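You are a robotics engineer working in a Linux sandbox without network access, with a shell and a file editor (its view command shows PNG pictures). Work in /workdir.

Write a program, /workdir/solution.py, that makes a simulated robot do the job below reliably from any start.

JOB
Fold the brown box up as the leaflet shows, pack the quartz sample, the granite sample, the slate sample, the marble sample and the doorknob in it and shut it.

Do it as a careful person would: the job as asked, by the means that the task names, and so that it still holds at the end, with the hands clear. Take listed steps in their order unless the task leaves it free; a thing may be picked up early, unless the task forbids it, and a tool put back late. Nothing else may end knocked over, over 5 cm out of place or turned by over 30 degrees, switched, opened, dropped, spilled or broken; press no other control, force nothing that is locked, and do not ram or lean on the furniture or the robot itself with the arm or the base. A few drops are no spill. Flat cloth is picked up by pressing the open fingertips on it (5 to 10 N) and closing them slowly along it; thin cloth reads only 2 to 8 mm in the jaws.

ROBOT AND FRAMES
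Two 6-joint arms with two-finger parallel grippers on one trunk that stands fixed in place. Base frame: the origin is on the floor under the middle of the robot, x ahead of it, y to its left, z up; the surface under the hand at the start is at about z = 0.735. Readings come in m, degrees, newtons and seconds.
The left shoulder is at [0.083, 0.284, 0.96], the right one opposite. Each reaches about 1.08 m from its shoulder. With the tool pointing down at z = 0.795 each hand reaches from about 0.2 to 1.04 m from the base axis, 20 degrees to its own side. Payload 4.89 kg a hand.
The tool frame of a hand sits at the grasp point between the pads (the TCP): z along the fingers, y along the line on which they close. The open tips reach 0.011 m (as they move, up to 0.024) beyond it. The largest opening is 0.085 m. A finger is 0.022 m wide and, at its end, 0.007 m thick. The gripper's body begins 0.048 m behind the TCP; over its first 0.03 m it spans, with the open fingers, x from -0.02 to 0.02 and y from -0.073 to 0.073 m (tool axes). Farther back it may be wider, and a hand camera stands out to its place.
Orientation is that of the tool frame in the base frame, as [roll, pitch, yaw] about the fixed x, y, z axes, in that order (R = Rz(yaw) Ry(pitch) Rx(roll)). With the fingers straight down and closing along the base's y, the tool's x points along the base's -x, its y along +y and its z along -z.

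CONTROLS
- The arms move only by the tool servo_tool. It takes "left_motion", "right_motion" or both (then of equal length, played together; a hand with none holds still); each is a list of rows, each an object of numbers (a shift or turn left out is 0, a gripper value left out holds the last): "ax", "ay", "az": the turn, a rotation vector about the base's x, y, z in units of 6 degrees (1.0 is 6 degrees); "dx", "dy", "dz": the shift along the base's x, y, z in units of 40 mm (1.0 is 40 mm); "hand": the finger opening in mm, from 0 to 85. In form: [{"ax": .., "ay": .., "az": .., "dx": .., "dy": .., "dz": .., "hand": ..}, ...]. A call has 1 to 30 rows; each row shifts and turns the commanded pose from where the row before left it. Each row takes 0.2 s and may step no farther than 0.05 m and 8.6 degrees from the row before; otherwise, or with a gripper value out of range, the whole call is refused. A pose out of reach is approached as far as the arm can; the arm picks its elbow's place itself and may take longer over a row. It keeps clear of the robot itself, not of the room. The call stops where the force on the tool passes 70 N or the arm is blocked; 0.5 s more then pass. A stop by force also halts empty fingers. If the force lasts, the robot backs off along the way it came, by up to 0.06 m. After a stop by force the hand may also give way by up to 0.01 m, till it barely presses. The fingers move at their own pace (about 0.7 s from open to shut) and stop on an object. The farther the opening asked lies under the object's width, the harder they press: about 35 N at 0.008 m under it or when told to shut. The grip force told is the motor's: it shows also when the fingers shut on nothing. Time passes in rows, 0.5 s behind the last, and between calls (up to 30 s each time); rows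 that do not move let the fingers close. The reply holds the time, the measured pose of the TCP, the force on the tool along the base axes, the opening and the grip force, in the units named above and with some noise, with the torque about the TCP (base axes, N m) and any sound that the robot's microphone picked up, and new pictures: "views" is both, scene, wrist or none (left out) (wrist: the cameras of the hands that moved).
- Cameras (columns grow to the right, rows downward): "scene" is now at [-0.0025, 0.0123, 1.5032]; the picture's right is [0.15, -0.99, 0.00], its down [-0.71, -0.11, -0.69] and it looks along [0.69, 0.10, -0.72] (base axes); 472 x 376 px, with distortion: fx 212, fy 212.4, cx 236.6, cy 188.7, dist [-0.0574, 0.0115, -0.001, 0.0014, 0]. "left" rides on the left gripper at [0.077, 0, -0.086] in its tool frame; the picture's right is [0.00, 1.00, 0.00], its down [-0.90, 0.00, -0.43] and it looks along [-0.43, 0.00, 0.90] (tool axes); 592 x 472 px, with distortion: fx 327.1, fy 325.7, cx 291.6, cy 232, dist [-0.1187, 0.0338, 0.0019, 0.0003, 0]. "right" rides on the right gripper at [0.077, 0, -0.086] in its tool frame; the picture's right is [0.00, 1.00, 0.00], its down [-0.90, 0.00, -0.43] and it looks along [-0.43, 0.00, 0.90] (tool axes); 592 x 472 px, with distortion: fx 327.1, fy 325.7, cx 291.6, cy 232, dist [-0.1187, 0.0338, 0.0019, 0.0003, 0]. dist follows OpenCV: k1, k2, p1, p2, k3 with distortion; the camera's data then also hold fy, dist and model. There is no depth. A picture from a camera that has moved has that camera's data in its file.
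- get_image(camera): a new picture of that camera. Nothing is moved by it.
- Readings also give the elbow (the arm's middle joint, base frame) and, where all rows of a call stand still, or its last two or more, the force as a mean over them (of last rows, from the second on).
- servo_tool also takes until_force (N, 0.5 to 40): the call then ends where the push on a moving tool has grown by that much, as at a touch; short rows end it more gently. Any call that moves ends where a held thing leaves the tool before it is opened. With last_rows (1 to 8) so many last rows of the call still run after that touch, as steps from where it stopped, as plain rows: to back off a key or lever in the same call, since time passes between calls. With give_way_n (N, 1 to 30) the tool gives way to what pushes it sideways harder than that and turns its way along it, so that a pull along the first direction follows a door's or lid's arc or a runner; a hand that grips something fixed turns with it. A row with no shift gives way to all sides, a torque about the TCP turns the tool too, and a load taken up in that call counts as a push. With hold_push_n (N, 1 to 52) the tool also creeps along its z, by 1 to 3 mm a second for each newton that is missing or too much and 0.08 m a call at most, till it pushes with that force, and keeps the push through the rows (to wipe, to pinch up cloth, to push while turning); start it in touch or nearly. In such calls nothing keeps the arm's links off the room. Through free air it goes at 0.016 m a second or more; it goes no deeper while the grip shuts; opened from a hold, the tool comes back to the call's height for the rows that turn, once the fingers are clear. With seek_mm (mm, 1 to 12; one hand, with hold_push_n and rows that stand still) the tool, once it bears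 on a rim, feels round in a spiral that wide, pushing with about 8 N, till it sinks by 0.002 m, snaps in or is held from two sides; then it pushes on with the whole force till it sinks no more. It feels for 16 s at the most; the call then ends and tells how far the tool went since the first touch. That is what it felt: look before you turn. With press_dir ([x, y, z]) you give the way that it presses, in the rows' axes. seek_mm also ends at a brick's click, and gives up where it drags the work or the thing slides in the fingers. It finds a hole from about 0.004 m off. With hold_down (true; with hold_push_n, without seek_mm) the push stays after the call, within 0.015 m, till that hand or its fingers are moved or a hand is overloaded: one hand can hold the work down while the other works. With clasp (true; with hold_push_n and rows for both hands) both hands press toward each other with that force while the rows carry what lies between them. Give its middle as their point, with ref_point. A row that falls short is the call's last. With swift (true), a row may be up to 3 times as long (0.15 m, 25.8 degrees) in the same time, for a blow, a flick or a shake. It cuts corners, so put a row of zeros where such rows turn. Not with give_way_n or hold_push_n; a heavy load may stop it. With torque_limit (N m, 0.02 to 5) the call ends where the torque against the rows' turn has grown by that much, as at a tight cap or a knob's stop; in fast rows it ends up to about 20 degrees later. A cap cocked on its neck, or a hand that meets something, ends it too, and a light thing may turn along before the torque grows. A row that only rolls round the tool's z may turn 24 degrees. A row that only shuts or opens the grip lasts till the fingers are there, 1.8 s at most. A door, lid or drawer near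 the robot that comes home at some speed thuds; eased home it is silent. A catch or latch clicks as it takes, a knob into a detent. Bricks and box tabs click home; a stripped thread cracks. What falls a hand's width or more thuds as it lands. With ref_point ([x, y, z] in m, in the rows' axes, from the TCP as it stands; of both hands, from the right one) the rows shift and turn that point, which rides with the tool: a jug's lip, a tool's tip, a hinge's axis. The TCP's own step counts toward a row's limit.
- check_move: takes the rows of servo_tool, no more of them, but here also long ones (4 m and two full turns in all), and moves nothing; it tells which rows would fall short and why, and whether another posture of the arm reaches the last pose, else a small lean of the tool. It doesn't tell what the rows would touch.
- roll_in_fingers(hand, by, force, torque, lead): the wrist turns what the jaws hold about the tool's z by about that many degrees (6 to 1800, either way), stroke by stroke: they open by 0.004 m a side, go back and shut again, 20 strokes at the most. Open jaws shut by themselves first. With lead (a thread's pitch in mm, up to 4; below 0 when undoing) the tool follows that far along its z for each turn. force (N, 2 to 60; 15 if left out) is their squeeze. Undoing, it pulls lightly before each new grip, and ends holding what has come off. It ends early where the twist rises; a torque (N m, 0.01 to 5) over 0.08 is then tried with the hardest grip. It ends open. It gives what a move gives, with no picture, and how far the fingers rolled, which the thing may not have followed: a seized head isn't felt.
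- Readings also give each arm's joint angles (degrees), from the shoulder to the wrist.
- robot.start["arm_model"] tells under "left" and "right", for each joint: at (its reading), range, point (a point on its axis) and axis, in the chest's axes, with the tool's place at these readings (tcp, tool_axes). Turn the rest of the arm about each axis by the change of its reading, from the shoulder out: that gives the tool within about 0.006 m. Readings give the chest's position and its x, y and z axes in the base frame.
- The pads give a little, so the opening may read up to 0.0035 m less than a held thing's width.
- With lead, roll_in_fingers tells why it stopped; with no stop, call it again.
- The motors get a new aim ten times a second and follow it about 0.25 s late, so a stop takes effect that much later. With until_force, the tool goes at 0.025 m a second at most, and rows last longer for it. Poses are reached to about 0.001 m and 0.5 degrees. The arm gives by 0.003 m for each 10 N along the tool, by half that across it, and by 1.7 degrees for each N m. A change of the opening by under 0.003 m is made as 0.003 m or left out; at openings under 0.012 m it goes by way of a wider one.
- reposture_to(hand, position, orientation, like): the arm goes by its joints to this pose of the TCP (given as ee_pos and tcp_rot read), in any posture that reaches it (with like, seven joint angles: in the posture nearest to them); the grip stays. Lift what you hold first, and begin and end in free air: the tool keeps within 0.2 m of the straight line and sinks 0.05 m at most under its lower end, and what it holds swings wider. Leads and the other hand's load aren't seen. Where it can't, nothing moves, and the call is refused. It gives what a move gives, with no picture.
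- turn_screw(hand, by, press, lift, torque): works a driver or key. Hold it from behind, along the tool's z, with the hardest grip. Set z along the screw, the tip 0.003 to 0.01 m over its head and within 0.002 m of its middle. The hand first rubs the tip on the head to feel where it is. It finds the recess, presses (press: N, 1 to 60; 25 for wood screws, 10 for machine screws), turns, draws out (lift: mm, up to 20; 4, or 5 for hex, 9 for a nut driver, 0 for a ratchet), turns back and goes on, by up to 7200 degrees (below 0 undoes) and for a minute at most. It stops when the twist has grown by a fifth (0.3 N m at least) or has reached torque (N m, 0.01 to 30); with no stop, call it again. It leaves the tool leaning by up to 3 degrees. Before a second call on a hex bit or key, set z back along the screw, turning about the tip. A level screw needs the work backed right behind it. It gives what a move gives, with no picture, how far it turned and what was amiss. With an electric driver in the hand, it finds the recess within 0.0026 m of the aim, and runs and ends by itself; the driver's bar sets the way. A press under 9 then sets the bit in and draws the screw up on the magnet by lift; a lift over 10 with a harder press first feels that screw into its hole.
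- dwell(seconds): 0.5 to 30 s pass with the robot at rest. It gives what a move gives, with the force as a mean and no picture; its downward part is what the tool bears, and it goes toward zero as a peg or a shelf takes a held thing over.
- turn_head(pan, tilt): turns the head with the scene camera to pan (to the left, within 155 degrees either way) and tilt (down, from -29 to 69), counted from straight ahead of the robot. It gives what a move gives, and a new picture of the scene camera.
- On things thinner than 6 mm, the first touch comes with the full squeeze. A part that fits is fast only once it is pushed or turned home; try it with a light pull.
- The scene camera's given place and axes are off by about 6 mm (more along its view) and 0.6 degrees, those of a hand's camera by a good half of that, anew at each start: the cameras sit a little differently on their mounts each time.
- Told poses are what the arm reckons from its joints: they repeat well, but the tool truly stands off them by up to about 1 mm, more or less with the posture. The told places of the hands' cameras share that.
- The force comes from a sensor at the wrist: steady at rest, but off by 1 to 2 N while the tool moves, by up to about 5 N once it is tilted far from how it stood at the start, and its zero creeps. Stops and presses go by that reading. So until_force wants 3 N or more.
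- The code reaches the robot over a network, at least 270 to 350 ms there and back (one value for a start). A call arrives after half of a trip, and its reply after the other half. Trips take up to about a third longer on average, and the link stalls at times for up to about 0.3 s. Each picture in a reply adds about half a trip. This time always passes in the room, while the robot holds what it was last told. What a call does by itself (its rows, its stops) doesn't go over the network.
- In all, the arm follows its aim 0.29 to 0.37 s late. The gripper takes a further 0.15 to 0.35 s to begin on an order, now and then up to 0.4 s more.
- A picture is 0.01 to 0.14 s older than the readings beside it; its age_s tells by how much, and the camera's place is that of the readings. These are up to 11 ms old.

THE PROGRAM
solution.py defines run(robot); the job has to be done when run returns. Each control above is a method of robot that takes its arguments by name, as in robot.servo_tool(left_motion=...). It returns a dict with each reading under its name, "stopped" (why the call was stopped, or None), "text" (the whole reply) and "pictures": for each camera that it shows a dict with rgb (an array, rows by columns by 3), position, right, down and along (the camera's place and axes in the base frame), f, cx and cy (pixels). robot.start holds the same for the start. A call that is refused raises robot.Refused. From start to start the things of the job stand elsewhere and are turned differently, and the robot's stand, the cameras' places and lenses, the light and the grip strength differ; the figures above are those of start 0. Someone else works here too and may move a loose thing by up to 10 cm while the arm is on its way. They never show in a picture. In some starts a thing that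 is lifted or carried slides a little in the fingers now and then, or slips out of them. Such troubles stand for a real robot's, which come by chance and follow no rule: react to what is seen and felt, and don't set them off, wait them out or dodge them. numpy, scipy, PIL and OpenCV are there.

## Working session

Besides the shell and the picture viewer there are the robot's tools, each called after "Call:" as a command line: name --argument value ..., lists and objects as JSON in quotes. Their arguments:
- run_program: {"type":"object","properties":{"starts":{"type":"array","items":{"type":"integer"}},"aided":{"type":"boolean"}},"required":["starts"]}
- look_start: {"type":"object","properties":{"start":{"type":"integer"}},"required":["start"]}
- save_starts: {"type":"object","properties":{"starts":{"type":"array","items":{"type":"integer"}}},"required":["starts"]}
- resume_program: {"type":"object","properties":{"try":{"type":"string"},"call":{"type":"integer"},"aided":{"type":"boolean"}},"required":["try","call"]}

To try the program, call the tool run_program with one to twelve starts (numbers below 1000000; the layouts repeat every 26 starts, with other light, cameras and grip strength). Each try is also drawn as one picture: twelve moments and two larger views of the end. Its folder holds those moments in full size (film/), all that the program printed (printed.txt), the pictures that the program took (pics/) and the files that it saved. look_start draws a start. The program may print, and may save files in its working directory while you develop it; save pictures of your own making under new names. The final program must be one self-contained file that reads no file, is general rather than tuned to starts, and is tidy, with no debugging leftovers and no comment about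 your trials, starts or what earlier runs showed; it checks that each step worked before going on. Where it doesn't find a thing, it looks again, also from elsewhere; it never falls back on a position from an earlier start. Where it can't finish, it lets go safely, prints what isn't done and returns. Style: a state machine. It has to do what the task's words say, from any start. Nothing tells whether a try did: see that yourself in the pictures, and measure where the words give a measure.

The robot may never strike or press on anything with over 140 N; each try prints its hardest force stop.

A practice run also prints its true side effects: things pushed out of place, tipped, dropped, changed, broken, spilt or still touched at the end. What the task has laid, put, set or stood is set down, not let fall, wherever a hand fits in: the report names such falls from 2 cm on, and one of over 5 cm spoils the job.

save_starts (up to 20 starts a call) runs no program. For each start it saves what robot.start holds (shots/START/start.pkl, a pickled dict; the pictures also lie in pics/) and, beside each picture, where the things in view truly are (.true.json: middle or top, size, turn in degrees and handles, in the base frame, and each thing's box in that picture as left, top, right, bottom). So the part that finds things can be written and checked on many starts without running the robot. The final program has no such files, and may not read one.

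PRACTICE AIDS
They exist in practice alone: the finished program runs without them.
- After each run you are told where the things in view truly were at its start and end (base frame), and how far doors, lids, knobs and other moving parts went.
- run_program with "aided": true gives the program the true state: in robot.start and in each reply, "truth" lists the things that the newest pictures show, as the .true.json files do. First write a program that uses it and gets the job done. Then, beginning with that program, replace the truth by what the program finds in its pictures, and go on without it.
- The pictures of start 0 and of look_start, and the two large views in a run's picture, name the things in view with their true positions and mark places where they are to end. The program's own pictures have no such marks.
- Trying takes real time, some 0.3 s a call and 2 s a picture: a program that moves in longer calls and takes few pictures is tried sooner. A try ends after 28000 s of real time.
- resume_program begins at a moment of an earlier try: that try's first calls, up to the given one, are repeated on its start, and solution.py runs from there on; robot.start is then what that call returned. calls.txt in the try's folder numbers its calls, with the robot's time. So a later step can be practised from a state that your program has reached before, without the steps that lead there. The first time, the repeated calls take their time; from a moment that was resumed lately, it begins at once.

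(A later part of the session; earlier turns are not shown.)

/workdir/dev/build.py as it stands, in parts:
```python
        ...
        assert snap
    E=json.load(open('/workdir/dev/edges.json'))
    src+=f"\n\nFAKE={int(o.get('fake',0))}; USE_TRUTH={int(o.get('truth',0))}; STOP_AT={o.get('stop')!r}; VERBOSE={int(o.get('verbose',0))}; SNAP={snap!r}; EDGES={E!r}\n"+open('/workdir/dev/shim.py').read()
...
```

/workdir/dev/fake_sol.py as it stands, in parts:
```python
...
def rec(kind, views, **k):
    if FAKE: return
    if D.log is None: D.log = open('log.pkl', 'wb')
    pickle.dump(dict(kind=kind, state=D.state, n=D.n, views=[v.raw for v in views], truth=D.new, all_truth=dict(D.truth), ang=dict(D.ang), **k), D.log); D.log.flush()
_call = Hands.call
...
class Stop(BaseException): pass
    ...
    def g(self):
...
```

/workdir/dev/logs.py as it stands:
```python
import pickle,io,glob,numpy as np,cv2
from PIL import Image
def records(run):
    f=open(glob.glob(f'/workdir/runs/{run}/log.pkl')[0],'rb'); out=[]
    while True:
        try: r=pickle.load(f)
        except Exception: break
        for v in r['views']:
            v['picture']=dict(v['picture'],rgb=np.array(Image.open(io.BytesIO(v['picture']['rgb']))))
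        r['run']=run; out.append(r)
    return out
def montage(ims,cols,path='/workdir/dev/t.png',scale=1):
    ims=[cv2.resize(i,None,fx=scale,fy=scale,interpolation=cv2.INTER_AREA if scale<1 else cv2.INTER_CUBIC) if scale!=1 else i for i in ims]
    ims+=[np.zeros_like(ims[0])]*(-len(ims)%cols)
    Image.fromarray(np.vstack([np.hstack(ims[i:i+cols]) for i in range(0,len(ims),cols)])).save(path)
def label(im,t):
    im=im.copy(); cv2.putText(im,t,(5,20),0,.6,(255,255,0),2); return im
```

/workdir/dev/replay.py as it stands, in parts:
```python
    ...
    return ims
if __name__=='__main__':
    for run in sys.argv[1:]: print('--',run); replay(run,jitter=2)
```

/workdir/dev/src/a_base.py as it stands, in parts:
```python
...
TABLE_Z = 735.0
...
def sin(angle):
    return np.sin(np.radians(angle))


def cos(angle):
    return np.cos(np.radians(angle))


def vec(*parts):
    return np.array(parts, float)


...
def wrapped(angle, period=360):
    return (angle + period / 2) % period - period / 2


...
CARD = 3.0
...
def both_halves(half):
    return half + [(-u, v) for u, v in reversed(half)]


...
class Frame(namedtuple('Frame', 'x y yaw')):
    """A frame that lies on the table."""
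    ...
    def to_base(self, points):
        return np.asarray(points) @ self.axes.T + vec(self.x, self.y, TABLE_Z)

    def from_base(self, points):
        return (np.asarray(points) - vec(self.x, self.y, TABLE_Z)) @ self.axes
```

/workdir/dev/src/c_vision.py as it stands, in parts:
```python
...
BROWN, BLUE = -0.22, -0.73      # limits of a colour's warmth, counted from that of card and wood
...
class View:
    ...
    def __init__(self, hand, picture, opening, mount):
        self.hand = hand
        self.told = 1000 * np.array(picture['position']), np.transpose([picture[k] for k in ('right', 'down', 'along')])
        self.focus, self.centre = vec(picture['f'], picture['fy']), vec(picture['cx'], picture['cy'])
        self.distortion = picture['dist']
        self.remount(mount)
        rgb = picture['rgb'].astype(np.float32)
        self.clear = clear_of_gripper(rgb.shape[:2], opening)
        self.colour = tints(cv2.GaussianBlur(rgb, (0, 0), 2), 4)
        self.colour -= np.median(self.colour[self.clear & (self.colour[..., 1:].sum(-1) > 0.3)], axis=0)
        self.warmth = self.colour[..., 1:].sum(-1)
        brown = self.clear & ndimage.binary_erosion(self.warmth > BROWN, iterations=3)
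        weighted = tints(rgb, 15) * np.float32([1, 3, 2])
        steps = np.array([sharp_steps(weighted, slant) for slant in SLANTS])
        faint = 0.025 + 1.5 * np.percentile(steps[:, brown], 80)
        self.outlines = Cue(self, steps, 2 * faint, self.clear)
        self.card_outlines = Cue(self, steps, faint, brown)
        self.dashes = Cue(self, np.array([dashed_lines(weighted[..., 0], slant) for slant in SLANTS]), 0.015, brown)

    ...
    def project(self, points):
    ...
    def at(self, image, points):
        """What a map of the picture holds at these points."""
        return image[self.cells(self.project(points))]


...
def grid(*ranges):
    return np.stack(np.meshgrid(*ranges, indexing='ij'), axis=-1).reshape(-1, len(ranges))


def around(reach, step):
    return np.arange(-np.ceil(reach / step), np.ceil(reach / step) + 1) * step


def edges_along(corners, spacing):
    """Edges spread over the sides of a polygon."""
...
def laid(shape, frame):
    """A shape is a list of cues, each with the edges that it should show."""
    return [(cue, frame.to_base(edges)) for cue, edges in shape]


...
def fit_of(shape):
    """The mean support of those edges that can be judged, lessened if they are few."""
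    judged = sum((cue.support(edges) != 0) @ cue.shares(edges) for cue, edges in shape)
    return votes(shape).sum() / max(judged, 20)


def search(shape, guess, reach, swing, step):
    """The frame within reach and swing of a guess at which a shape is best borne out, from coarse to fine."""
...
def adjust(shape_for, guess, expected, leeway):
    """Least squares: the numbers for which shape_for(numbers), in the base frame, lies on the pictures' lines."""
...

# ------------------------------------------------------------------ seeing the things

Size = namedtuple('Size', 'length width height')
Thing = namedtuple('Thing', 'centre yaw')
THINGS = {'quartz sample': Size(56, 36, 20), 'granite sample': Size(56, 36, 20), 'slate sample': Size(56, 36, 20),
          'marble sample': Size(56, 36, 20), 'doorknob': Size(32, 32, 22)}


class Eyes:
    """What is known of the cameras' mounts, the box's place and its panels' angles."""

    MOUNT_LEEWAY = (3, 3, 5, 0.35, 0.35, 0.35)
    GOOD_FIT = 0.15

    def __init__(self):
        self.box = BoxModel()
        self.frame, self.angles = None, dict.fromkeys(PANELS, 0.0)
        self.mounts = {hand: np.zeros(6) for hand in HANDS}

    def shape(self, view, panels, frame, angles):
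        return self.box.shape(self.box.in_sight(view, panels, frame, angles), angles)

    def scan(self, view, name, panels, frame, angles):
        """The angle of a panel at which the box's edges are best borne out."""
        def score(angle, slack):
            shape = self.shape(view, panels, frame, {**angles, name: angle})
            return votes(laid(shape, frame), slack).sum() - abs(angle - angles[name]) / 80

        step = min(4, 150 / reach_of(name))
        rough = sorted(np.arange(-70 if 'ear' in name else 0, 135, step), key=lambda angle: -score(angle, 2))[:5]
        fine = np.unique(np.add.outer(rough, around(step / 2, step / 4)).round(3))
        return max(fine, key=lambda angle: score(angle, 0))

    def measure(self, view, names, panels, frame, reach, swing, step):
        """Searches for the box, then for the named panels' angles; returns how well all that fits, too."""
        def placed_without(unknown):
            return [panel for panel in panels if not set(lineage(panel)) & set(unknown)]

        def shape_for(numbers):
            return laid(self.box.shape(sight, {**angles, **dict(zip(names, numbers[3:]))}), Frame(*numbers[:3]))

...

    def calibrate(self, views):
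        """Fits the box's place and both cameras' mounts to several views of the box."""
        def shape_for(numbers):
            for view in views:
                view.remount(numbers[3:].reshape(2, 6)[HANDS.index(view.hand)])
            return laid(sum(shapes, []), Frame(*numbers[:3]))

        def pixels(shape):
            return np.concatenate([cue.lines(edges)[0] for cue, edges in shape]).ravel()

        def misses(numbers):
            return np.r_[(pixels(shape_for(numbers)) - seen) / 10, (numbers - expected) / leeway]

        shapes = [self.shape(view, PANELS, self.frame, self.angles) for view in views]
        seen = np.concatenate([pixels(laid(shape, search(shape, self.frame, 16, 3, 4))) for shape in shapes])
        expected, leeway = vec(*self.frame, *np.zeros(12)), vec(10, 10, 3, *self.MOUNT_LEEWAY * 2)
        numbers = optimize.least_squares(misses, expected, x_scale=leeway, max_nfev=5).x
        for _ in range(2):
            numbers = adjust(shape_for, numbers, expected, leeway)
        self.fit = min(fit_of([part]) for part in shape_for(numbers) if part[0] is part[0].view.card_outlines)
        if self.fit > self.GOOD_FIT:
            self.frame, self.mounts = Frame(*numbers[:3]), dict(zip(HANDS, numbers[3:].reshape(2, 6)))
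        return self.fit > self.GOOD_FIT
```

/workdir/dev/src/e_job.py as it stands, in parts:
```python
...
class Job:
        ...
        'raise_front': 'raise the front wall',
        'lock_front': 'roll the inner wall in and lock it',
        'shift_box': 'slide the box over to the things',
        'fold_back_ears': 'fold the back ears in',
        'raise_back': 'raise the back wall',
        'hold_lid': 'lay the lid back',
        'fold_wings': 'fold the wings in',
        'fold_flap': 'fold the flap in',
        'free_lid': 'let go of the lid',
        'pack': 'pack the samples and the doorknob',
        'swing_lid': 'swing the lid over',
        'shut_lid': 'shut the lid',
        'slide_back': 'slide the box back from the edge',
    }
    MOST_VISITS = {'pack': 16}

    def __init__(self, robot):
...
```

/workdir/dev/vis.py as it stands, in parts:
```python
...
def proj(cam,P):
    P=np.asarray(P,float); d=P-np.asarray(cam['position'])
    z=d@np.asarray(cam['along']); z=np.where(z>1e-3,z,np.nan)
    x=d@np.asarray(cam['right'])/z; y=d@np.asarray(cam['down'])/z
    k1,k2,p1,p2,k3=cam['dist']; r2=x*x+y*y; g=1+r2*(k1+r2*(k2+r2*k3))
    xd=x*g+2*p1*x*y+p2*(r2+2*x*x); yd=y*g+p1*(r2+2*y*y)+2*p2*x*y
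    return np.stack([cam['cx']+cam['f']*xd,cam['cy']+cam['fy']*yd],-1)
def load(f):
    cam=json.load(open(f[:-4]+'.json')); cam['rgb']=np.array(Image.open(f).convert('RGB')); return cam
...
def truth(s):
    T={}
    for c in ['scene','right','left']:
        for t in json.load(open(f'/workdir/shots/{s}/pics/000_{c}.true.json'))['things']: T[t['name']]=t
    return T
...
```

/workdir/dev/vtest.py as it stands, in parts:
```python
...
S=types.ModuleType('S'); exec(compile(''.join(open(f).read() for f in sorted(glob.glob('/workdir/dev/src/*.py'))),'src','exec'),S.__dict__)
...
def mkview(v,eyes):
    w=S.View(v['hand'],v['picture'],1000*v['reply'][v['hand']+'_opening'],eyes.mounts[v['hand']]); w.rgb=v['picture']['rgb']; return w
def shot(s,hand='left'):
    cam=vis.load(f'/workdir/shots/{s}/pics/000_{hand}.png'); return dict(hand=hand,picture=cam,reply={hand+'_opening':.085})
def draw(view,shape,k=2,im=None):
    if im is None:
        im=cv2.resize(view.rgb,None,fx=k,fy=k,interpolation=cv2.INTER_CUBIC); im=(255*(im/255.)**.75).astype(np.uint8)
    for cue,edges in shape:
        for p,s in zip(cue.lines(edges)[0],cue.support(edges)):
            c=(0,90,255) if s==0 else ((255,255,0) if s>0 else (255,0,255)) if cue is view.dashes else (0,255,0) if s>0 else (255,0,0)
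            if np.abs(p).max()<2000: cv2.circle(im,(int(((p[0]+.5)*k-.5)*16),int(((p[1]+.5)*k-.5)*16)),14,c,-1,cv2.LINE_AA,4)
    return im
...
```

```bash
cd /workdir && cat dev/vis.py | head -70; cat dev/colours.py; ls shots/5 shots/5/pics; python3 - <<'E'
import json
for t in json.load(open('/workdir/shots/5/pics/000_scene.true.json')) if isinstance(json.load(open('/workdir/shots/5/pics/000_scene.true.json')),list) else json.load(open('/workdir/shots/5/pics/000_scene.true.json')).get('things',[]):
    print(t)
E
```

```text
import json,pickle,numpy as np,cv2
from PIL import Image
def proj(cam,P):
    P=np.asarray(P,float); d=P-np.asarray(cam['position'])
    z=d@np.asarray(cam['along']); z=np.where(z>1e-3,z,np.nan)
    x=d@np.asarray(cam['right'])/z; y=d@np.asarray(cam['down'])/z
    k1,k2,p1,p2,k3=cam['dist']; r2=x*x+y*y; g=1+r2*(k1+r2*(k2+r2*k3))
    xd=x*g+2*p1*x*y+p2*(r2+2*x*x); yd=y*g+p1*(r2+2*y*y)+2*p2*x*y
    return np.stack([cam['cx']+cam['f']*xd,cam['cy']+cam['fy']*yd],-1)
def load(f):
    cam=json.load(open(f[:-4]+'.json')); cam['rgb']=np.array(Image.open(f).convert('RGB')); return cam
def rect(cam,c,yaw,ur,vr,res,z):
    # rows: u, cols: v
    u=np.arange(ur[0],ur[1],res); v=np.arange(vr[0],vr[1],res)
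    U,V=np.meshgrid(u,v,indexing='ij'); co,si=np.cos(yaw),np.sin(yaw)
    P=np.stack([c[0]+co*U-si*V,c[1]+si*U+co*V,np.full_like(U,z)],-1)
    m=np.nan_to_num(proj(cam,P),nan=-9).astype(np.float32)
    return cv2.remap(cam['rgb'],m[...,0],m[...,1],cv2.INTER_CUBIC)
def truth(s):
    T={}
    for c in ['scene','right','left']:
        for t in json.load(open(f'/workdir/shots/{s}/pics/000_{c}.true.json'))['things']: T[t['name']]=t
    return T
def boxpose(T):
    c=np.array(T['brown box']['centre']); ys=[]
    for k in ['lid flap','lid','inner wall','back wall','front wall','wall top']:
        if 'brown box '+k in T:
            d=np.array(T['brown box '+k]['centre'])-c
            if d[1]<0: d=-d
            ys.append((np.arctan2(-d[0],d[1]),np.hypot(d[0],d[1])**2))
    return c,sum(a*w for a,w in ys)/sum(w for a,w in ys)
import sys; sys.path.insert(0,'/workdir/dev')
from vis import *; from logs import *
np.set_printoptions(precision=2,suppress=True)
rows={}
def do(cam,T):
    L=np.log(cv2.GaussianBlur(cam['rgb'].astype(np.float32),(0,0),2)+4); F=np.dstack([L[...,1],L[...,0]-L[...,1],L[...,1]-L[...,2]])
    w=F[...,1]+F[...,2]; warm=w>.3; ref=np.median(F[warm],0)
    def at(P):
        p=proj(cam,P)
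        if not(np.all(p>3) and np.all(p[:,0]<588) and np.all(p[:,1]<268)): return None
        return np.median(F[p[:,1].astype(int),p[:,0].astype(int)],0)
    g=np.random.default_rng(0); d=np.c_[g.uniform(-.011,.011,(40,2)),np.zeros(40)]
    def add(k,v):
        if v is not None: rows.setdefault(k,[]).append(np.r_[v-ref,v[1]+v[2]-ref[1]-ref[2],v[1]+v[2]])
    for k,t in T.items():
        if 'leaflet' in k: continue
        if 'sample' in k or 'knob' in k: add(k,at(np.array(t['centre'])+[0,0,.01]+d))
        if 'board' in k:
            for o in ([.085,.042,.004],[.085,-.042,.004]): add('board',at(np.array(t['centre'])+o+d*.3))
    add('gripper',np.median(F[440:470,:30].reshape(-1,3),0)); add('gripper',np.median(F[440:470,-30:].reshape(-1,3),0))
    rows.setdefault('ref',[]).append(np.r_[ref,ref[1]+ref[2],0])
for s in range(26):
    for c in ('left','right'): do(load(f'shots/{s}/pics/000_{c}.png'),truth(s))
for run in ('030_start3','030_start18','030_start21','030_start12'):
    for r in records(run):
        for v in r['views']:
            if v['hand']=='right':
                p=dict(v['picture']); do(p,v['truth'])
for k,v in rows.items():
    v=np.array(v); print(k,len(v)); print('   ',*[np.percentile(v[:,i],[2,10,50,90,98]) for i in range(5)])
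shots/5:
pics
start.pkl

shots/5/pics:
000_left.json
000_left.png
000_left.true.json
000_right.json
000_right.png
000_right.true.json
000_scene.json
000_scene.png
000_scene.true.json
{'name': 'brown box', 'centre': [0.794, 0.19, 0.738], 'size': [0.153, 0.163, 0.003], 'yaw': -8.0, 'tilt': 1, 'foot_top_z': [0.736, 0.741], 'box': [192, 178, 232, 204]}
{'name': 'quartz sample', 'centre': [0.72, -0.141, 0.753], 'size': [0.036, 0.056, 0.02], 'yaw': -90.0, 'tilt': 0, 'foot_top_z': [0.743, 0.763], 'box': [277, 197, 287, 209]}
{'name': 'brown box inside', 'top': [0.794, 0.192, 0.74], 'size': [0.126, 0.126], 'yaw': -8.0}
{'name': 'granite sample', 'centre': [0.72, -0.073, 0.753], 'size': [0.036, 0.056, 0.02], 'yaw': -90.0, 'tilt': 0, 'foot_top_z': [0.743, 0.763], 'box': [263, 196, 271, 209]}
{'name': 'slate sample', 'centre': [0.806, -0.141, 0.753], 'size': [0.036, 0.056, 0.02], 'yaw': -90.0, 'tilt': 0, 'foot_top_z': [0.743, 0.763], 'box': [276, 185, 285, 196]}
{'name': 'marble sample', 'centre': [0.806, -0.073, 0.753], 'size': [0.036, 0.056, 0.02], 'yaw': -90.0, 'tilt': 0, 'foot_top_z': [0.743, 0.763], 'box': [263, 184, 270, 195]}
{'name': 'doorknob', 'centre': [0.882, -0.107, 0.754], 'size': [0.032, 0.032, 0.022], 'yaw': -90.0, 'tilt': 0, 'foot_top_z': [0.743, 0.765], 'box': [270, 176, 276, 183]}
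{'name': 'brown box left side', 'centre': [0.694, 0.205, 0.737], 'moves': 'turns', 'axis': [0.14, 0.99, 0.0], 'pivot': [0.718, 0.201, 0.737], 'now': 0.1, 'shut_open': [90.0, 0.0], 'box': [189, 200, 225, 213]}
{'name': 'brown box left front ear', 'centre': [0.679, 0.099, 0.737], 'handles': [[0.685, 0.075, 0.737]], 'moves': 'turns', 'axis': [-0.99, 0.14, -0.01], 'pivot': [0.682, 0.128, 0.737], 'now': 0.1, 'shut_open': [90.0, 0.0], 'box': [222, 205, 237, 214]}
{'name': 'brown box left back ear', 'centre': [0.71, 0.309, 0.737], 'handles': [[0.722, 0.328, 0.737]], 'moves': 'turns', 'axis': [0.99, -0.14, 0.01], 'pivot': [0.705, 0.282, 0.737], 'now': -0.0, 'shut_open': [90.0, 0.0], 'box': [179, 198, 192, 207]}
{'name': 'blue swatch board', 'centre': [0.8, -0.107, 0.739], 'size': [0.12, 0.23, 0.008], 'yaw': -90.0, 'tilt': 0, 'foot_top_z': [0.735, 0.743], 'box': [261, 177, 288, 212]}
{'name': 'brown box front wall', 'centre': [0.779, 0.086, 0.738], 'moves': 'turns', 'axis': [-0.99, 0.14, -0.01], 'pivot': [0.782, 0.11, 0.738], 'now': -0.1, 'shut_open': [90.0, 0.0], 'box': [224, 183, 242, 207]}
{'name': 'brown box wall top', 'centre': [0.775, 0.059, 0.738], 'moves': 'turns', 'axis': [-0.99, 0.14, -0.01], 'pivot': [0.775, 0.062, 0.738], 'now': -0.0, 'shut_open': [90.0, 0.0], 'box': [236, 184, 243, 207]}
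{'name': 'brown box inner wall', 'centre': [0.771, 0.032, 0.738], 'handles': [[0.769, 0.017, 0.738]], 'moves': 'turns', 'axis': [-0.99, 0.14, -0.01], 'pivot': [0.774, 0.055, 0.738], 'now': -0.0, 'shut_open': [90.0, 0.0], 'box': [237, 184, 252, 208]}
{'name': 'brown box back wall', 'centre': [0.809, 0.295, 0.738], 'moves': 'turns', 'axis': [0.99, -0.14, 0.01], 'pivot': [0.806, 0.271, 0.739], 'now': -0.2, 'shut_open': [90.0, 0.0], 'box': [182, 177, 202, 200]}
{'name': 'brown box left lid wing', 'centre': [0.734, 0.411, 0.737], 'handles': [[0.723, 0.423, 0.737]], 'moves': 'turns', 'axis': [0.14, 0.99, 0.0], 'pivot': [0.752, 0.405, 0.737], 'now': 0.0, 'shut_open': [90.0, 0.0], 'box': [154, 193, 182, 202]}
```

```bash
cd /workdir && python3 - <<'E'
import sys; sys.path.insert(0,'dev')
from logs import *
ims=[]
for run in ('030_start3','030_start18'):
    for r in records(run):
        if r['kind'] in ('things',):
            ims.append(label(r['views'][0]['picture']['rgb'],f"{run[4:]} {r['n']} {r['state']}"))
print(len(ims))
montage(ims[:12],4,scale=.8)
E
```

```text
12
```

View /workdir/dev/t.png

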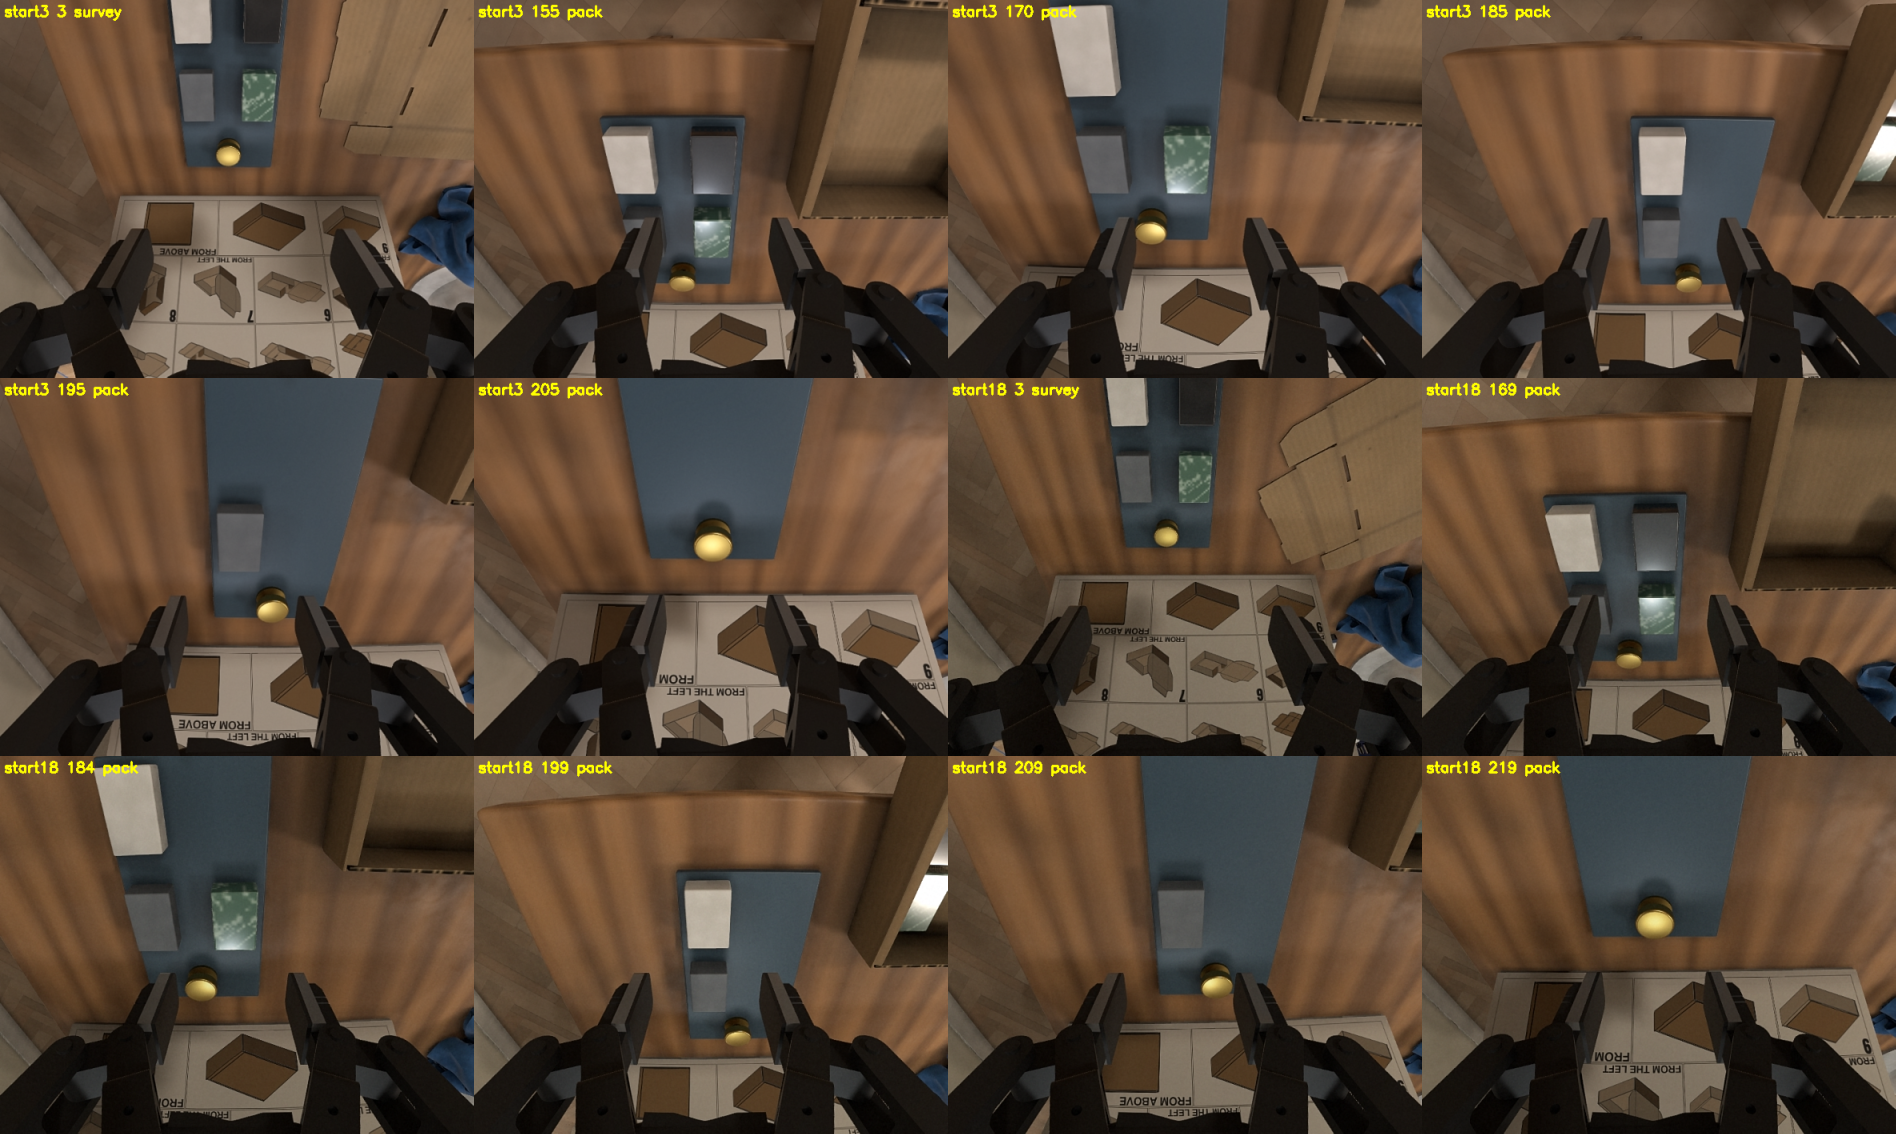

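```bash
cd /workdir && python3 - <<'E'
import sys; sys.path.insert(0,'dev')
from logs import *; import vis
from collections import Counter
c=Counter()
for s in range(26):
    T=vis.truth(s)
    for k in T:
        if not k.startswith('brown box'): c[k]+=1
print(c)
for s in (0,3,5,14):
    T=vis.truth(s)
    for k,t in T.items():
        if not k.startswith('brown box') and 'sample' not in k: print(s,k,{a:b for a,b in t.items() if a not in('name','box')})
ims=[]
for run in ('030_start3','030_start18','030_start21'):
    for r in records(run):
        v=r['views'][0]
        if v['hand']=='right' and 'doorknob' in v['truth']:
            cam=v['picture']; c=np.array(v['truth']['doorknob']['centre']); p=vis.proj(cam,c)
            if not(40<p[0]<550 and 40<p[1]<430): continue
            x,y=int(p[0]),int(p[1]); im=cv2.resize(cam['rgb'][y-40:y+40,x-40:x+40],None,fx=4,fy=4,interpolation=cv2.INTER_CUBIC)
            a=np.radians(np.arange(0,360,15))
            for z,col in ((-.011,(255,0,0)),(.005,(0,255,0))):
                for q in vis.proj(cam,c+np.c_[.016*np.cos(a),.016*np.sin(a),z+0*a]):
                    cv2.circle(im,(int((q[0]-x+40.5)*4),int((q[1]-y+40.5)*4)),1,col,-1)
            ims.append(label(im,f"{run[9:]} {r['n']} {r['state']}"))
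print(len(ims))
montage(ims[:24],6)
E
```

```text
Counter({'quartz sample': 26, 'granite sample': 26, 'slate sample': 26, 'marble sample': 26, 'doorknob': 26, 'blue swatch board': 17})
0 doorknob {'centre': [0.832, -0.057, 0.754], 'size': [0.032, 0.032, 0.022], 'yaw': -90.0, 'tilt': 0, 'foot_top_z': [0.743, 0.765]}
0 blue swatch board {'centre': [0.75, -0.057, 0.739], 'size': [0.12, 0.23, 0.008], 'yaw': -90.0, 'tilt': 0, 'foot_top_z': [0.735, 0.743]}
3 doorknob {'centre': [0.851, -0.216, 0.754], 'size': [0.032, 0.032, 0.022], 'yaw': -90.0, 'tilt': 0, 'foot_top_z': [0.743, 0.765]}
3 blue swatch board {'centre': [0.769, -0.216, 0.739], 'size': [0.12, 0.23, 0.008], 'yaw': -90.0, 'tilt': 0, 'foot_top_z': [0.735, 0.743]}
5 doorknob {'centre': [0.882, -0.107, 0.754], 'size': [0.032, 0.032, 0.022], 'yaw': -90.0, 'tilt': 0, 'foot_top_z': [0.743, 0.765]}
5 blue swatch board {'centre': [0.8, -0.107, 0.739], 'size': [0.12, 0.23, 0.008], 'yaw': -90.0, 'tilt': 0, 'foot_top_z': [0.735, 0.743]}
14 doorknob {'centre': [0.975, -0.117, 0.754], 'size': [0.032, 0.032, 0.022], 'yaw': -90.0, 'tilt': 0, 'foot_top_z': [0.743, 0.765]}
48
```

View /workdir/dev/t.png

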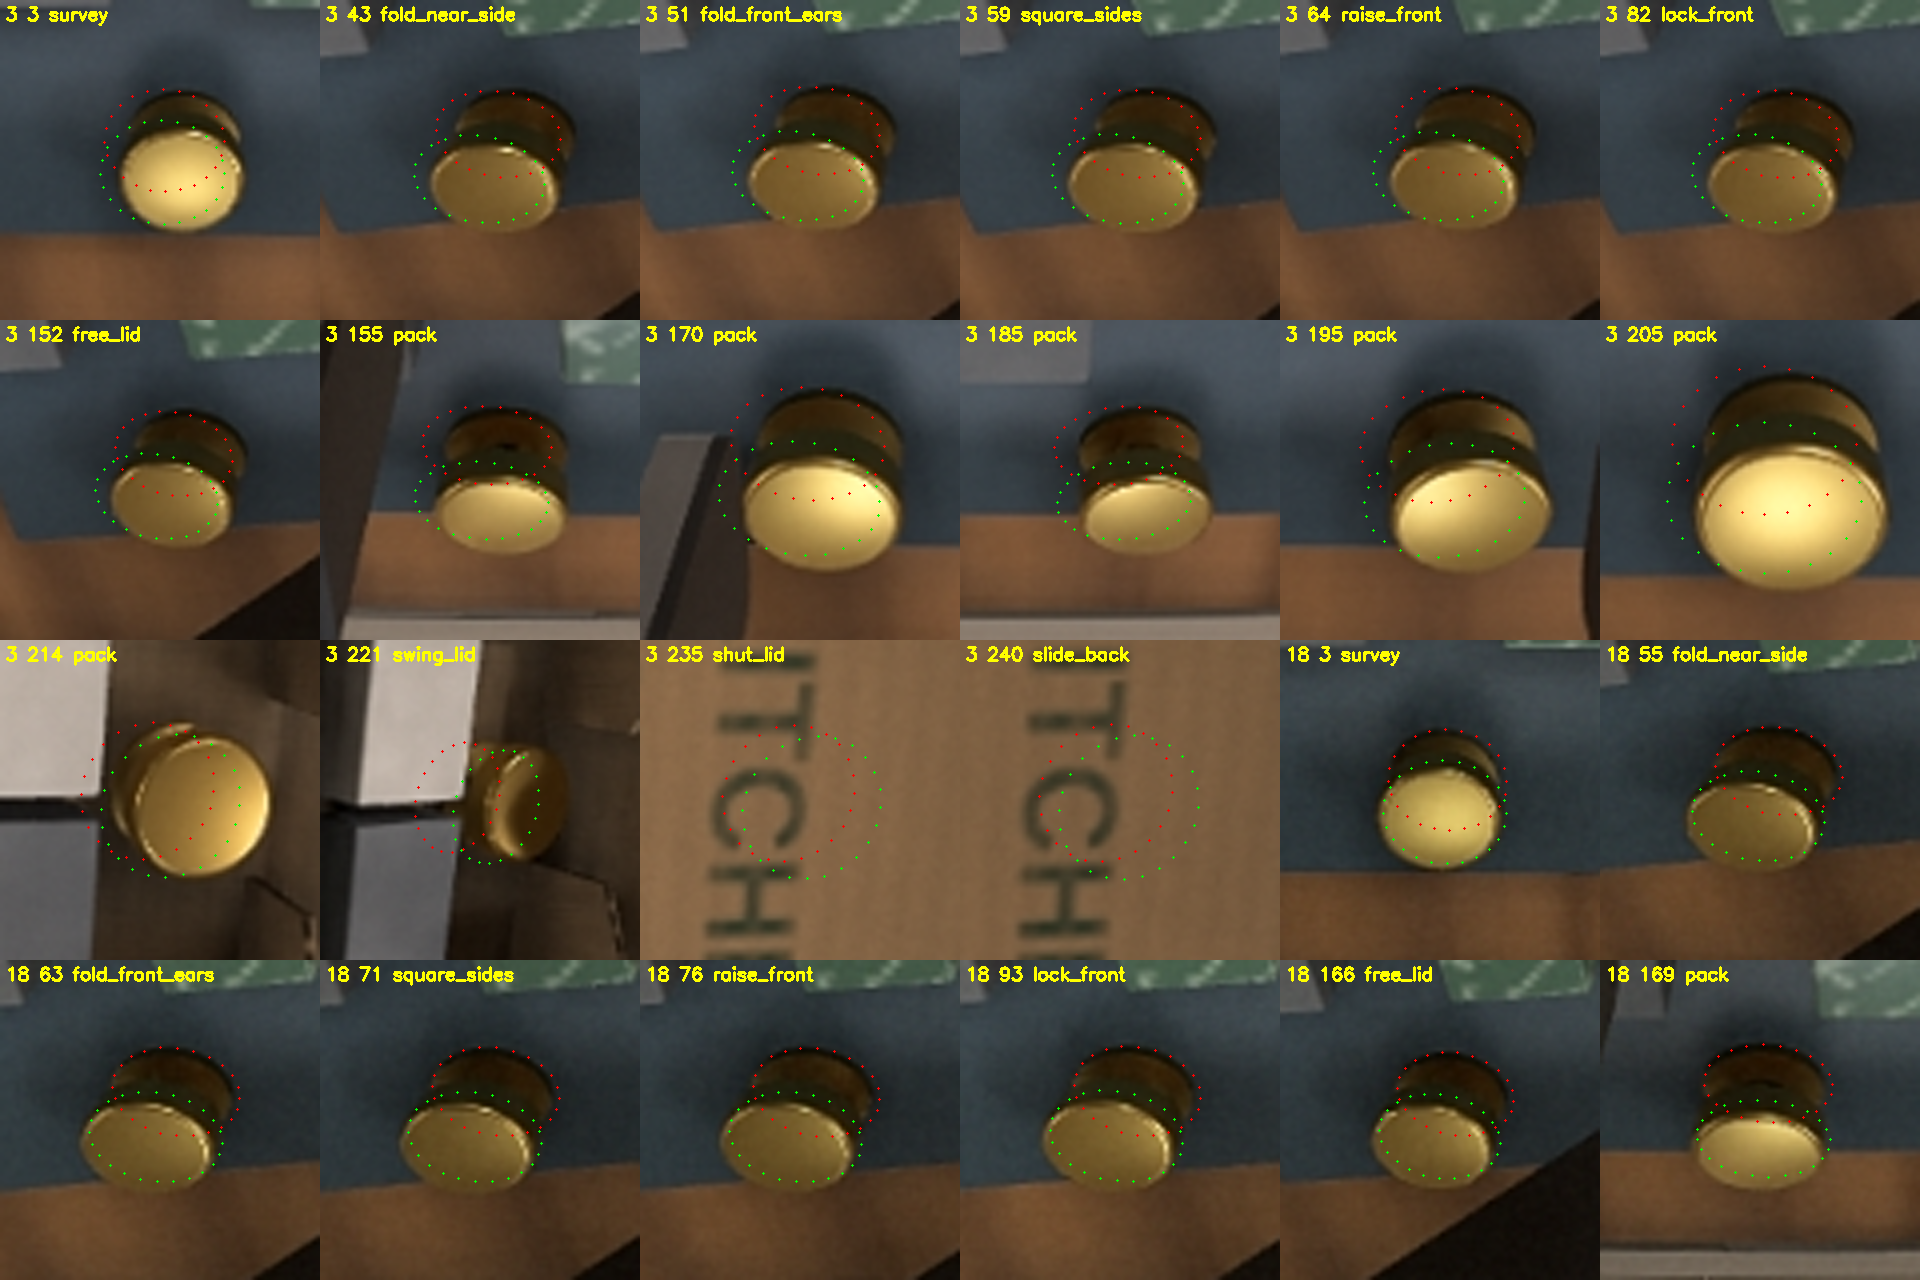

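```bash
cd /workdir
python3 - <<'E'
import sys; sys.path.insert(0,'dev')
from vtest import *
# colour statistics with the View's own maps
rows={}
def do(v,T):
    e=S.Eyes.__new__(S.Eyes); e.mounts={'left':np.zeros(6),'right':np.zeros(6)}
    w=mkview(v,e); g=np.random.default_rng(0); d=np.c_[g.uniform(-9,9,(40,2)),np.zeros(40)]
    def add(k,P):
        p=w.project(P)
        if np.all(p>3) and np.all(p[:,0]<588) and w.at(w.clear,P).all() and np.all(p[:,1]<468): rows.setdefault(k,[]).append(np.median(w.at(w.colour,P),0))
    for k,t in T.items():
        if 'leaflet' in k: continue
        if 'sample' in k or 'knob' in k: add(k,1000*np.array(t['centre'])+[0,0,10]+d)
for s in range(26): do(shot(s,'right'),vis.truth(s))
for run in ('030_start3','030_start18','030_start21','030_start12'):
    for r in records(run):
        if r['kind']=='things' or r['state']=='pack':
            for v in r['views']: do(v,v['truth'])
np.set_printoptions(precision=2)
for k,v in rows.items():
    v=np.array(v); v=np.c_[v,v[:,1]+v[:,2],v[:,2]-v[:,1]]; print(k,len(v)); print('   ',*[np.percentile(v[:,i],[0,10,50,90,100]) for i in range(5)])
E
```

```text
quartz sample 40
    [0.55 0.72 0.81 0.88 1.03] [-0.27 -0.26 -0.18 -0.17 -0.17] [-0.3  -0.28 -0.22 -0.2  -0.19] [-0.56 -0.54 -0.4  -0.37 -0.36] [-0.06 -0.05 -0.03 -0.01 -0.01]
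granite sample 31
    [-0.87 -0.75 -0.24  0.2   0.71] [-0.33 -0.25 -0.19 -0.17 -0.17] [-0.38 -0.29 -0.25 -0.22 -0.21] [-0.7  -0.54 -0.46 -0.4  -0.38] [-0.09 -0.08 -0.06 -0.04  0.  ]
slate sample 35
    [-0.01  0.13  0.2   0.3   0.35] [-0.33 -0.32 -0.24 -0.23 -0.23] [-0.37 -0.36 -0.3  -0.27 -0.27] [-0.7  -0.68 -0.54 -0.5  -0.5 ] [-0.08 -0.07 -0.04 -0.03 -0.02]
marble sample 32
    [0.11 0.29 0.42 0.6  1.09] [-0.48 -0.47 -0.42 -0.35 -0.13] [-0.32 -0.28 -0.14 -0.1  -0.08] [-0.73 -0.71 -0.57 -0.5  -0.24] [-0.02  0.12  0.27  0.32  0.34]
doorknob 23
    [-0.09  0.02  0.33  0.82  0.93] [-0.2  -0.16 -0.02  0.03  0.07] [0.17 0.22 0.3  0.43 0.43] [-0.02  0.08  0.28  0.43  0.47] [0.15 0.35 0.4  0.42 0.45]
```

```bash
cd /workdir && python3 - <<'E'
s=open('dev/src/c_vision.py').read()
old=s[s.index("# ------------------------------------------------------------------ seeing the things"):s.index("class Eyes:")]
new='''# ------------------------------------------------------------------ seeing the things

BOARD = 8.0
Solid = namedtuple('Solid', 'width height top')
SAMPLE = Solid(36, 20, both_halves([(28, -18), (28, 18)]))
KNOB = Solid(32, 21, [(15.5 * cos(angle), 15.5 * sin(angle)) for angle in range(0, 360, 20)])
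Thing = namedtuple('Thing', 'frame floor fit look')

# What is to be packed: each thing's shape, and the brightness and greenness that tell it from the others.
THINGS = {'quartz sample': (SAMPLE, (0.7, 0)), 'granite sample': (SAMPLE, (-0.7, 0)),
          'slate sample': (SAMPLE, (0.1, 0)), 'marble sample': (SAMPLE, (0.2, 0.25)), 'doorknob': (KNOB, (0, 0.4))}


def tinted_like(view, solid, points):
    """Whether the picture has the colour of brass, or of stone, at these points."""
    warmth, clear = view.at(view.warmth, points), view.at(view.clear, points)
    if solid is KNOB:
        return clear & (warmth > BROWN) & (view.at(view.greenness, points) > 0.24)
    return clear & (warmth < BROWN) & (warmth > BLUE - 0.08)


def fit_solid(view, solid, spot):
    """The thing that lies about this spot of the table or of the blue board."""
    rim, swing = edges_along([(u, v, 0) for u, v in solid.top], 5), 90 * (solid is SAMPLE)
    ground = Frame(*spot, 0).to_base([(40 * cos(angle), 40 * sin(angle), 4) for angle in range(0, 360, 15)])
    floor = BOARD if np.mean(view.at(view.warmth, ground) < BLUE + 0.06) > 0.2 else CARD / 2
    edges = top = rim + (floor + solid.height) * Z
    frame = search([(view.outlines, top)], Frame(*spot, 0), 8, swing, 4)
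    if solid is SAMPLE:
        facing = np.cross(rim[:, 1] - rim[:, 0], frame.from_base(view.position) - rim[:, 0])[:, 2] > 0
        edges = np.r_[top, rim[facing] + floor * Z]
    frame = Frame(*adjust(lambda numbers: laid([(view.outlines, edges)], Frame(*numbers)), frame, frame, (3, 3, 3)))
    face = frame.to_base(np.concatenate([top[:, 0] * (share, share, 1) for share in (0.3, 0.6, 0.85)]))
    fit = fit_of(laid([(view.outlines, edges)], frame)) - max(0, 0.8 - tinted_like(view, solid, face).mean())
    look = np.percentile(view.at(view.colour[..., 0], face), 10), np.median(view.at(view.greenness, face))
    return Thing(frame, floor, fit, vec(*look))


def find_solids(view, solid, spots, least_fit):
    """All things of one shape that lie about any of these spots, the surest first."""
    tops = np.c_[spots, np.full(len(spots), TABLE_Z + solid.height + BOARD / 2)]
    patch = grid((-6, 0, 6), (-6, 0, 6), (0,))
    seeds = spots[tinted_like(view, solid, tops[:, None] + patch).mean(axis=1) > 0.8]
    found = []
    for thing in sorted((fit_solid(view, solid, seed) for seed in seeds), key=lambda thing: -thing.fit):
        if thing.fit > least_fit and all(np.hypot(*np.subtract(thing.frame, other.frame)[:2]) > 34 for other in found):
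            found.append(thing)
    return found


def named(found, names):
    """Gives the surest of the things found the names that suit their looks best."""
    found = found[:len(names)]
    costs = [[np.sum(((thing.look - THINGS[name][1]) * (1, 3)) ** 2) for name in names] for thing in found]
    pairs = optimize.linear_sum_assignment(np.reshape(costs, (len(found), len(names))))
    return {names[column]: found[row] for row, column in zip(*pairs)}


'''
s=s.replace(old,new)
s=s.replace("        self.warmth = self.colour[..., 1:].sum(-1)\n","        self.warmth, self.greenness = self.colour[..., 2] + self.colour[..., 1], self.colour[..., 2] - self.colour[..., 1]\n")
open('dev/src/c_vision.py','w').write(s)
E
cat > dev/ttest.py <<'E'
import sys; sys.path.insert(0,'/workdir/dev')
from vtest import *
import pickle,os
ED=json.load(open('/workdir/dev/edges.json'))
def mounts(run):
    p=f'/workdir/dev/mounts_{run}.pkl'
    if not os.path.exists(p):
        e=S.Eyes()
        r=[r for r in records(run) if r['kind']=='calibrate'][0]
        e.frame=S.Frame(*r['pre']['frame']); assert e.calibrate([mkview(v,e) for v in r['views']]); pickle.dump(e.mounts,open(p,'wb'))
    return pickle.load(open(p,'rb'))
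def test(v,T,e,edge,tag,ims=None):
    t0=time.time(); w=mkview(v,e); t1=time.time()
    spots=S.grid(np.arange(edge,edge+350,12.),w.position[1]+S.around(260,12))
    out=[]; shp=[]
    for solid in (S.SAMPLE,S.KNOB):
        found=S.find_solids(w,solid,spots,-.1); names=[n for n in S.THINGS if S.THINGS[n][0] is solid]
        good=[f for f in found if f.fit>.15]; nm={id(v):k for k,v in S.named(good,names).items()}
        for f in found:
            d=[(np.hypot(*(np.array(T[n]['centre'][:2])*1000-f.frame[:2])),n) for n in names if n in T]; 
            if d and min(d)[0]<14:
                n=min(d)[1]; t=T[n]; dy=S.wrapped(f.frame.yaw-t['yaw']-90*(t['size'][0]<t['size'][1]),180) if solid is S.SAMPLE else 0
                out.append(f"{n[:3]}{'' if nm.get(id(f))==n else '!!'+str(nm.get(id(f)))[:3]} {f.fit:.2f} {np.array(f.frame[:2])-1000*np.array(t['centre'][:2])}{dy:.0f}{'' if abs(f.floor+735-1000*t['foot_top_z'][0])<3 else ' FLOOR'} b{f.look[0]:.1f}")
            elif f.fit>0.03: out.append(f"FALSE{solid.width} {f.fit:.2f}")
            if f.fit>.03: shp+=S.laid([(w.outlines,S.edges_along([(a,b,f.floor+solid.height) for a,b in solid.top],5))],f.frame)
    print(tag,' | '.join(out),f'{t1-t0:.1f}+{time.time()-t1:.1f}s',flush=True)
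    if ims is not None: ims.append(label(draw(w,shp,1),tag))
if __name__=='__main__':
    ims=[]
    for a in sys.argv[1:]:
        e=S.Eyes()
        if a.isdigit(): test(shot(int(a),'right'),vis.truth(int(a)),e,ED[int(a)][2],a,ims)
        else:
            e.mounts=mounts(a)
            for r in records(a):
                if r['kind']=='things' or r['state'] in('pack','free_lid'): test(r['views'][0],{**r['all_truth'],**r['truth']},e,ED[int(a.split('start')[1])%26][2],f"{a[9:]}:{r['n']}",ims)
    montage(ims[:16],4,scale=.8)
E
python3 dev/ttest.py 030_start3 030_start18
```

```text
3:3 mar 0.23 [-0.7 -0. ]0 b0.2 | sla!!Non 0.14 [0.6 0.5]-0 b0.1 | gra!!Non 0.14 [-1.7 -0.6]0 b-0.7 | qua!!Non 0.12 [0.7 0.8]-0 b0.8 | FALSE36 0.08 | FALSE36 0.06 | doo 0.18 [0.6 0.4]0 b0.5 0.7+3.9s
3:152 mar 0.19 [-0.   1.6]0 b0.2 | sla!!Non 0.14 [1.1 2.2]-0 b0.2 | qua!!Non 0.11 [1.5 1.9]-0 b0.8 | gra!!Non 0.04 [ 3. -1.]0 FLOOR b-0.6 | doo!!Non 0.14 [0.9 1.5]0 b0.0 0.8+1.9s
3:155 mar 0.22 [-0.1  1. ]0 b0.4 | gra!!sla 0.15 [-0.2  0.8]-0 b-0.1 | qua!!Non 0.12 [0.9 1.2]0 b0.8 | FALSE36 0.03 | FALSE32 0.16 0.8+1.5s
3:170 mar 0.21 [-1.   0.2]-0 b0.3 | qua!!Non 0.13 [0.8 0.6]0 b0.7 | sla!!Non 0.10 [0.6 0.9]0 b0.1 | FALSE36 0.04 | FALSE36 0.04 | doo 0.21 [1.3 0.1]0 b0.2 0.8+1.1s
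3:185 qua 0.22 [0.2 1. ]0 b0.8 | sla!!Non 0.12 [-0.3  1.2]0 b0.1 | FALSE36 0.05 | mar!!Non 0.04 [-0.5  9.1]1 b0.3 | FALSE32 0.08 0.8+2.5s
3:195 sla!!Non 0.13 [0.1 0.3]0 b0.2 | doo 0.19 [-0.9 -0.6]0 b0.4 0.8+2.0s
3:205 FALSE36 0.07 | FALSE36 0.05 | doo 0.35 [ 0.6 -0. ]0 b0.5 0.8+1.4s
3:214 mar 0.27 [0.5 0.4]0 b0.1 | gra 0.24 [0.1 0.2]1 b-0.8 | qua 0.16 [4.8 0.1]1 b0.7 | sla 0.16 [0.1 1.3]-0 b0.1 | doo 0.33 [-0.1  1. ]0 b0.2 0.8+1.3s
18:3 mar 0.24 [0.6 1.1]0 b0.2 | gra 0.17 [-0.5  1. ]0 b-0.8 | sla!!Non 0.11 [-0.   1.5]-1 b0.1 | qua!!Non 0.09 [0.1 3.1]-2 b0.7 | doo 0.15 [0.2 0. ]0 b0.3 0.7+3.0s
18:166 mar 0.18 [-0.5  1.2]0 b0.2 | sla 0.15 [-1.5  1.8]-1 b0.1 | qua!!Non 0.11 [-0.9  2. ]0 b0.8 | gra!!Non 0.06 [-0.9  1.5]0 b-0.5 | FALSE36 0.04 | doo!!Non 0.12 [-1.3  0. ]0 b-0.0 0.7+1.8s
18:169 mar 0.22 [0.6 0.6]1 b0.3 | gra!!Non 0.15 [0.4 0.5]0 b-0.1 | qua!!Non 0.11 [-0.9  1.5]0 b0.8 | FALSE36 0.08 | FALSE32 0.16 0.7+1.3s
18:184 mar 0.21 [-0.1  0.9]0 b0.3 | qua!!Non 0.12 [0.2 1.7]0 b0.8 | sla!!Non 0.10 [-0.4  1.6]1 b0.1 | FALSE36 0.08 | FALSE36 0.06 | doo 0.20 [-0.9  0.9]0 b0.3 0.7+0.9s
18:199 qua 0.24 [-0.6  0.7]0 b0.8 | FALSE36 0.18 | sla!!Non 0.09 [-1.1  0.6]0 b0.1 | mar!!Non 0.06 [ 1.7 -1.2]3 b0.1 | FALSE32 0.15 0.8+2.3s
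18:209 sla!!Non 0.13 [-0.2  0.8]1 b0.1 | doo 0.20 [-0.9 -1.4]0 b0.3 0.8+1.8s
18:219 FALSE36 0.05 | FALSE36 0.04 | doo 0.33 [-0.7 -0.3]0 b0.4 0.8+1.4s
18:228 mar 0.27 [0.4 0.4]-0 b-0.0 | gra 0.23 [0.6 0.7]-0 b-0.9 | sla 0.17 [0.8 0.2]-0 b-0.1 | qua!!Non 0.15 [0.4 0.5]0 b0.6 | doo 0.32 [1.4 0.3]0 b0.2 0.8+1.3s
```

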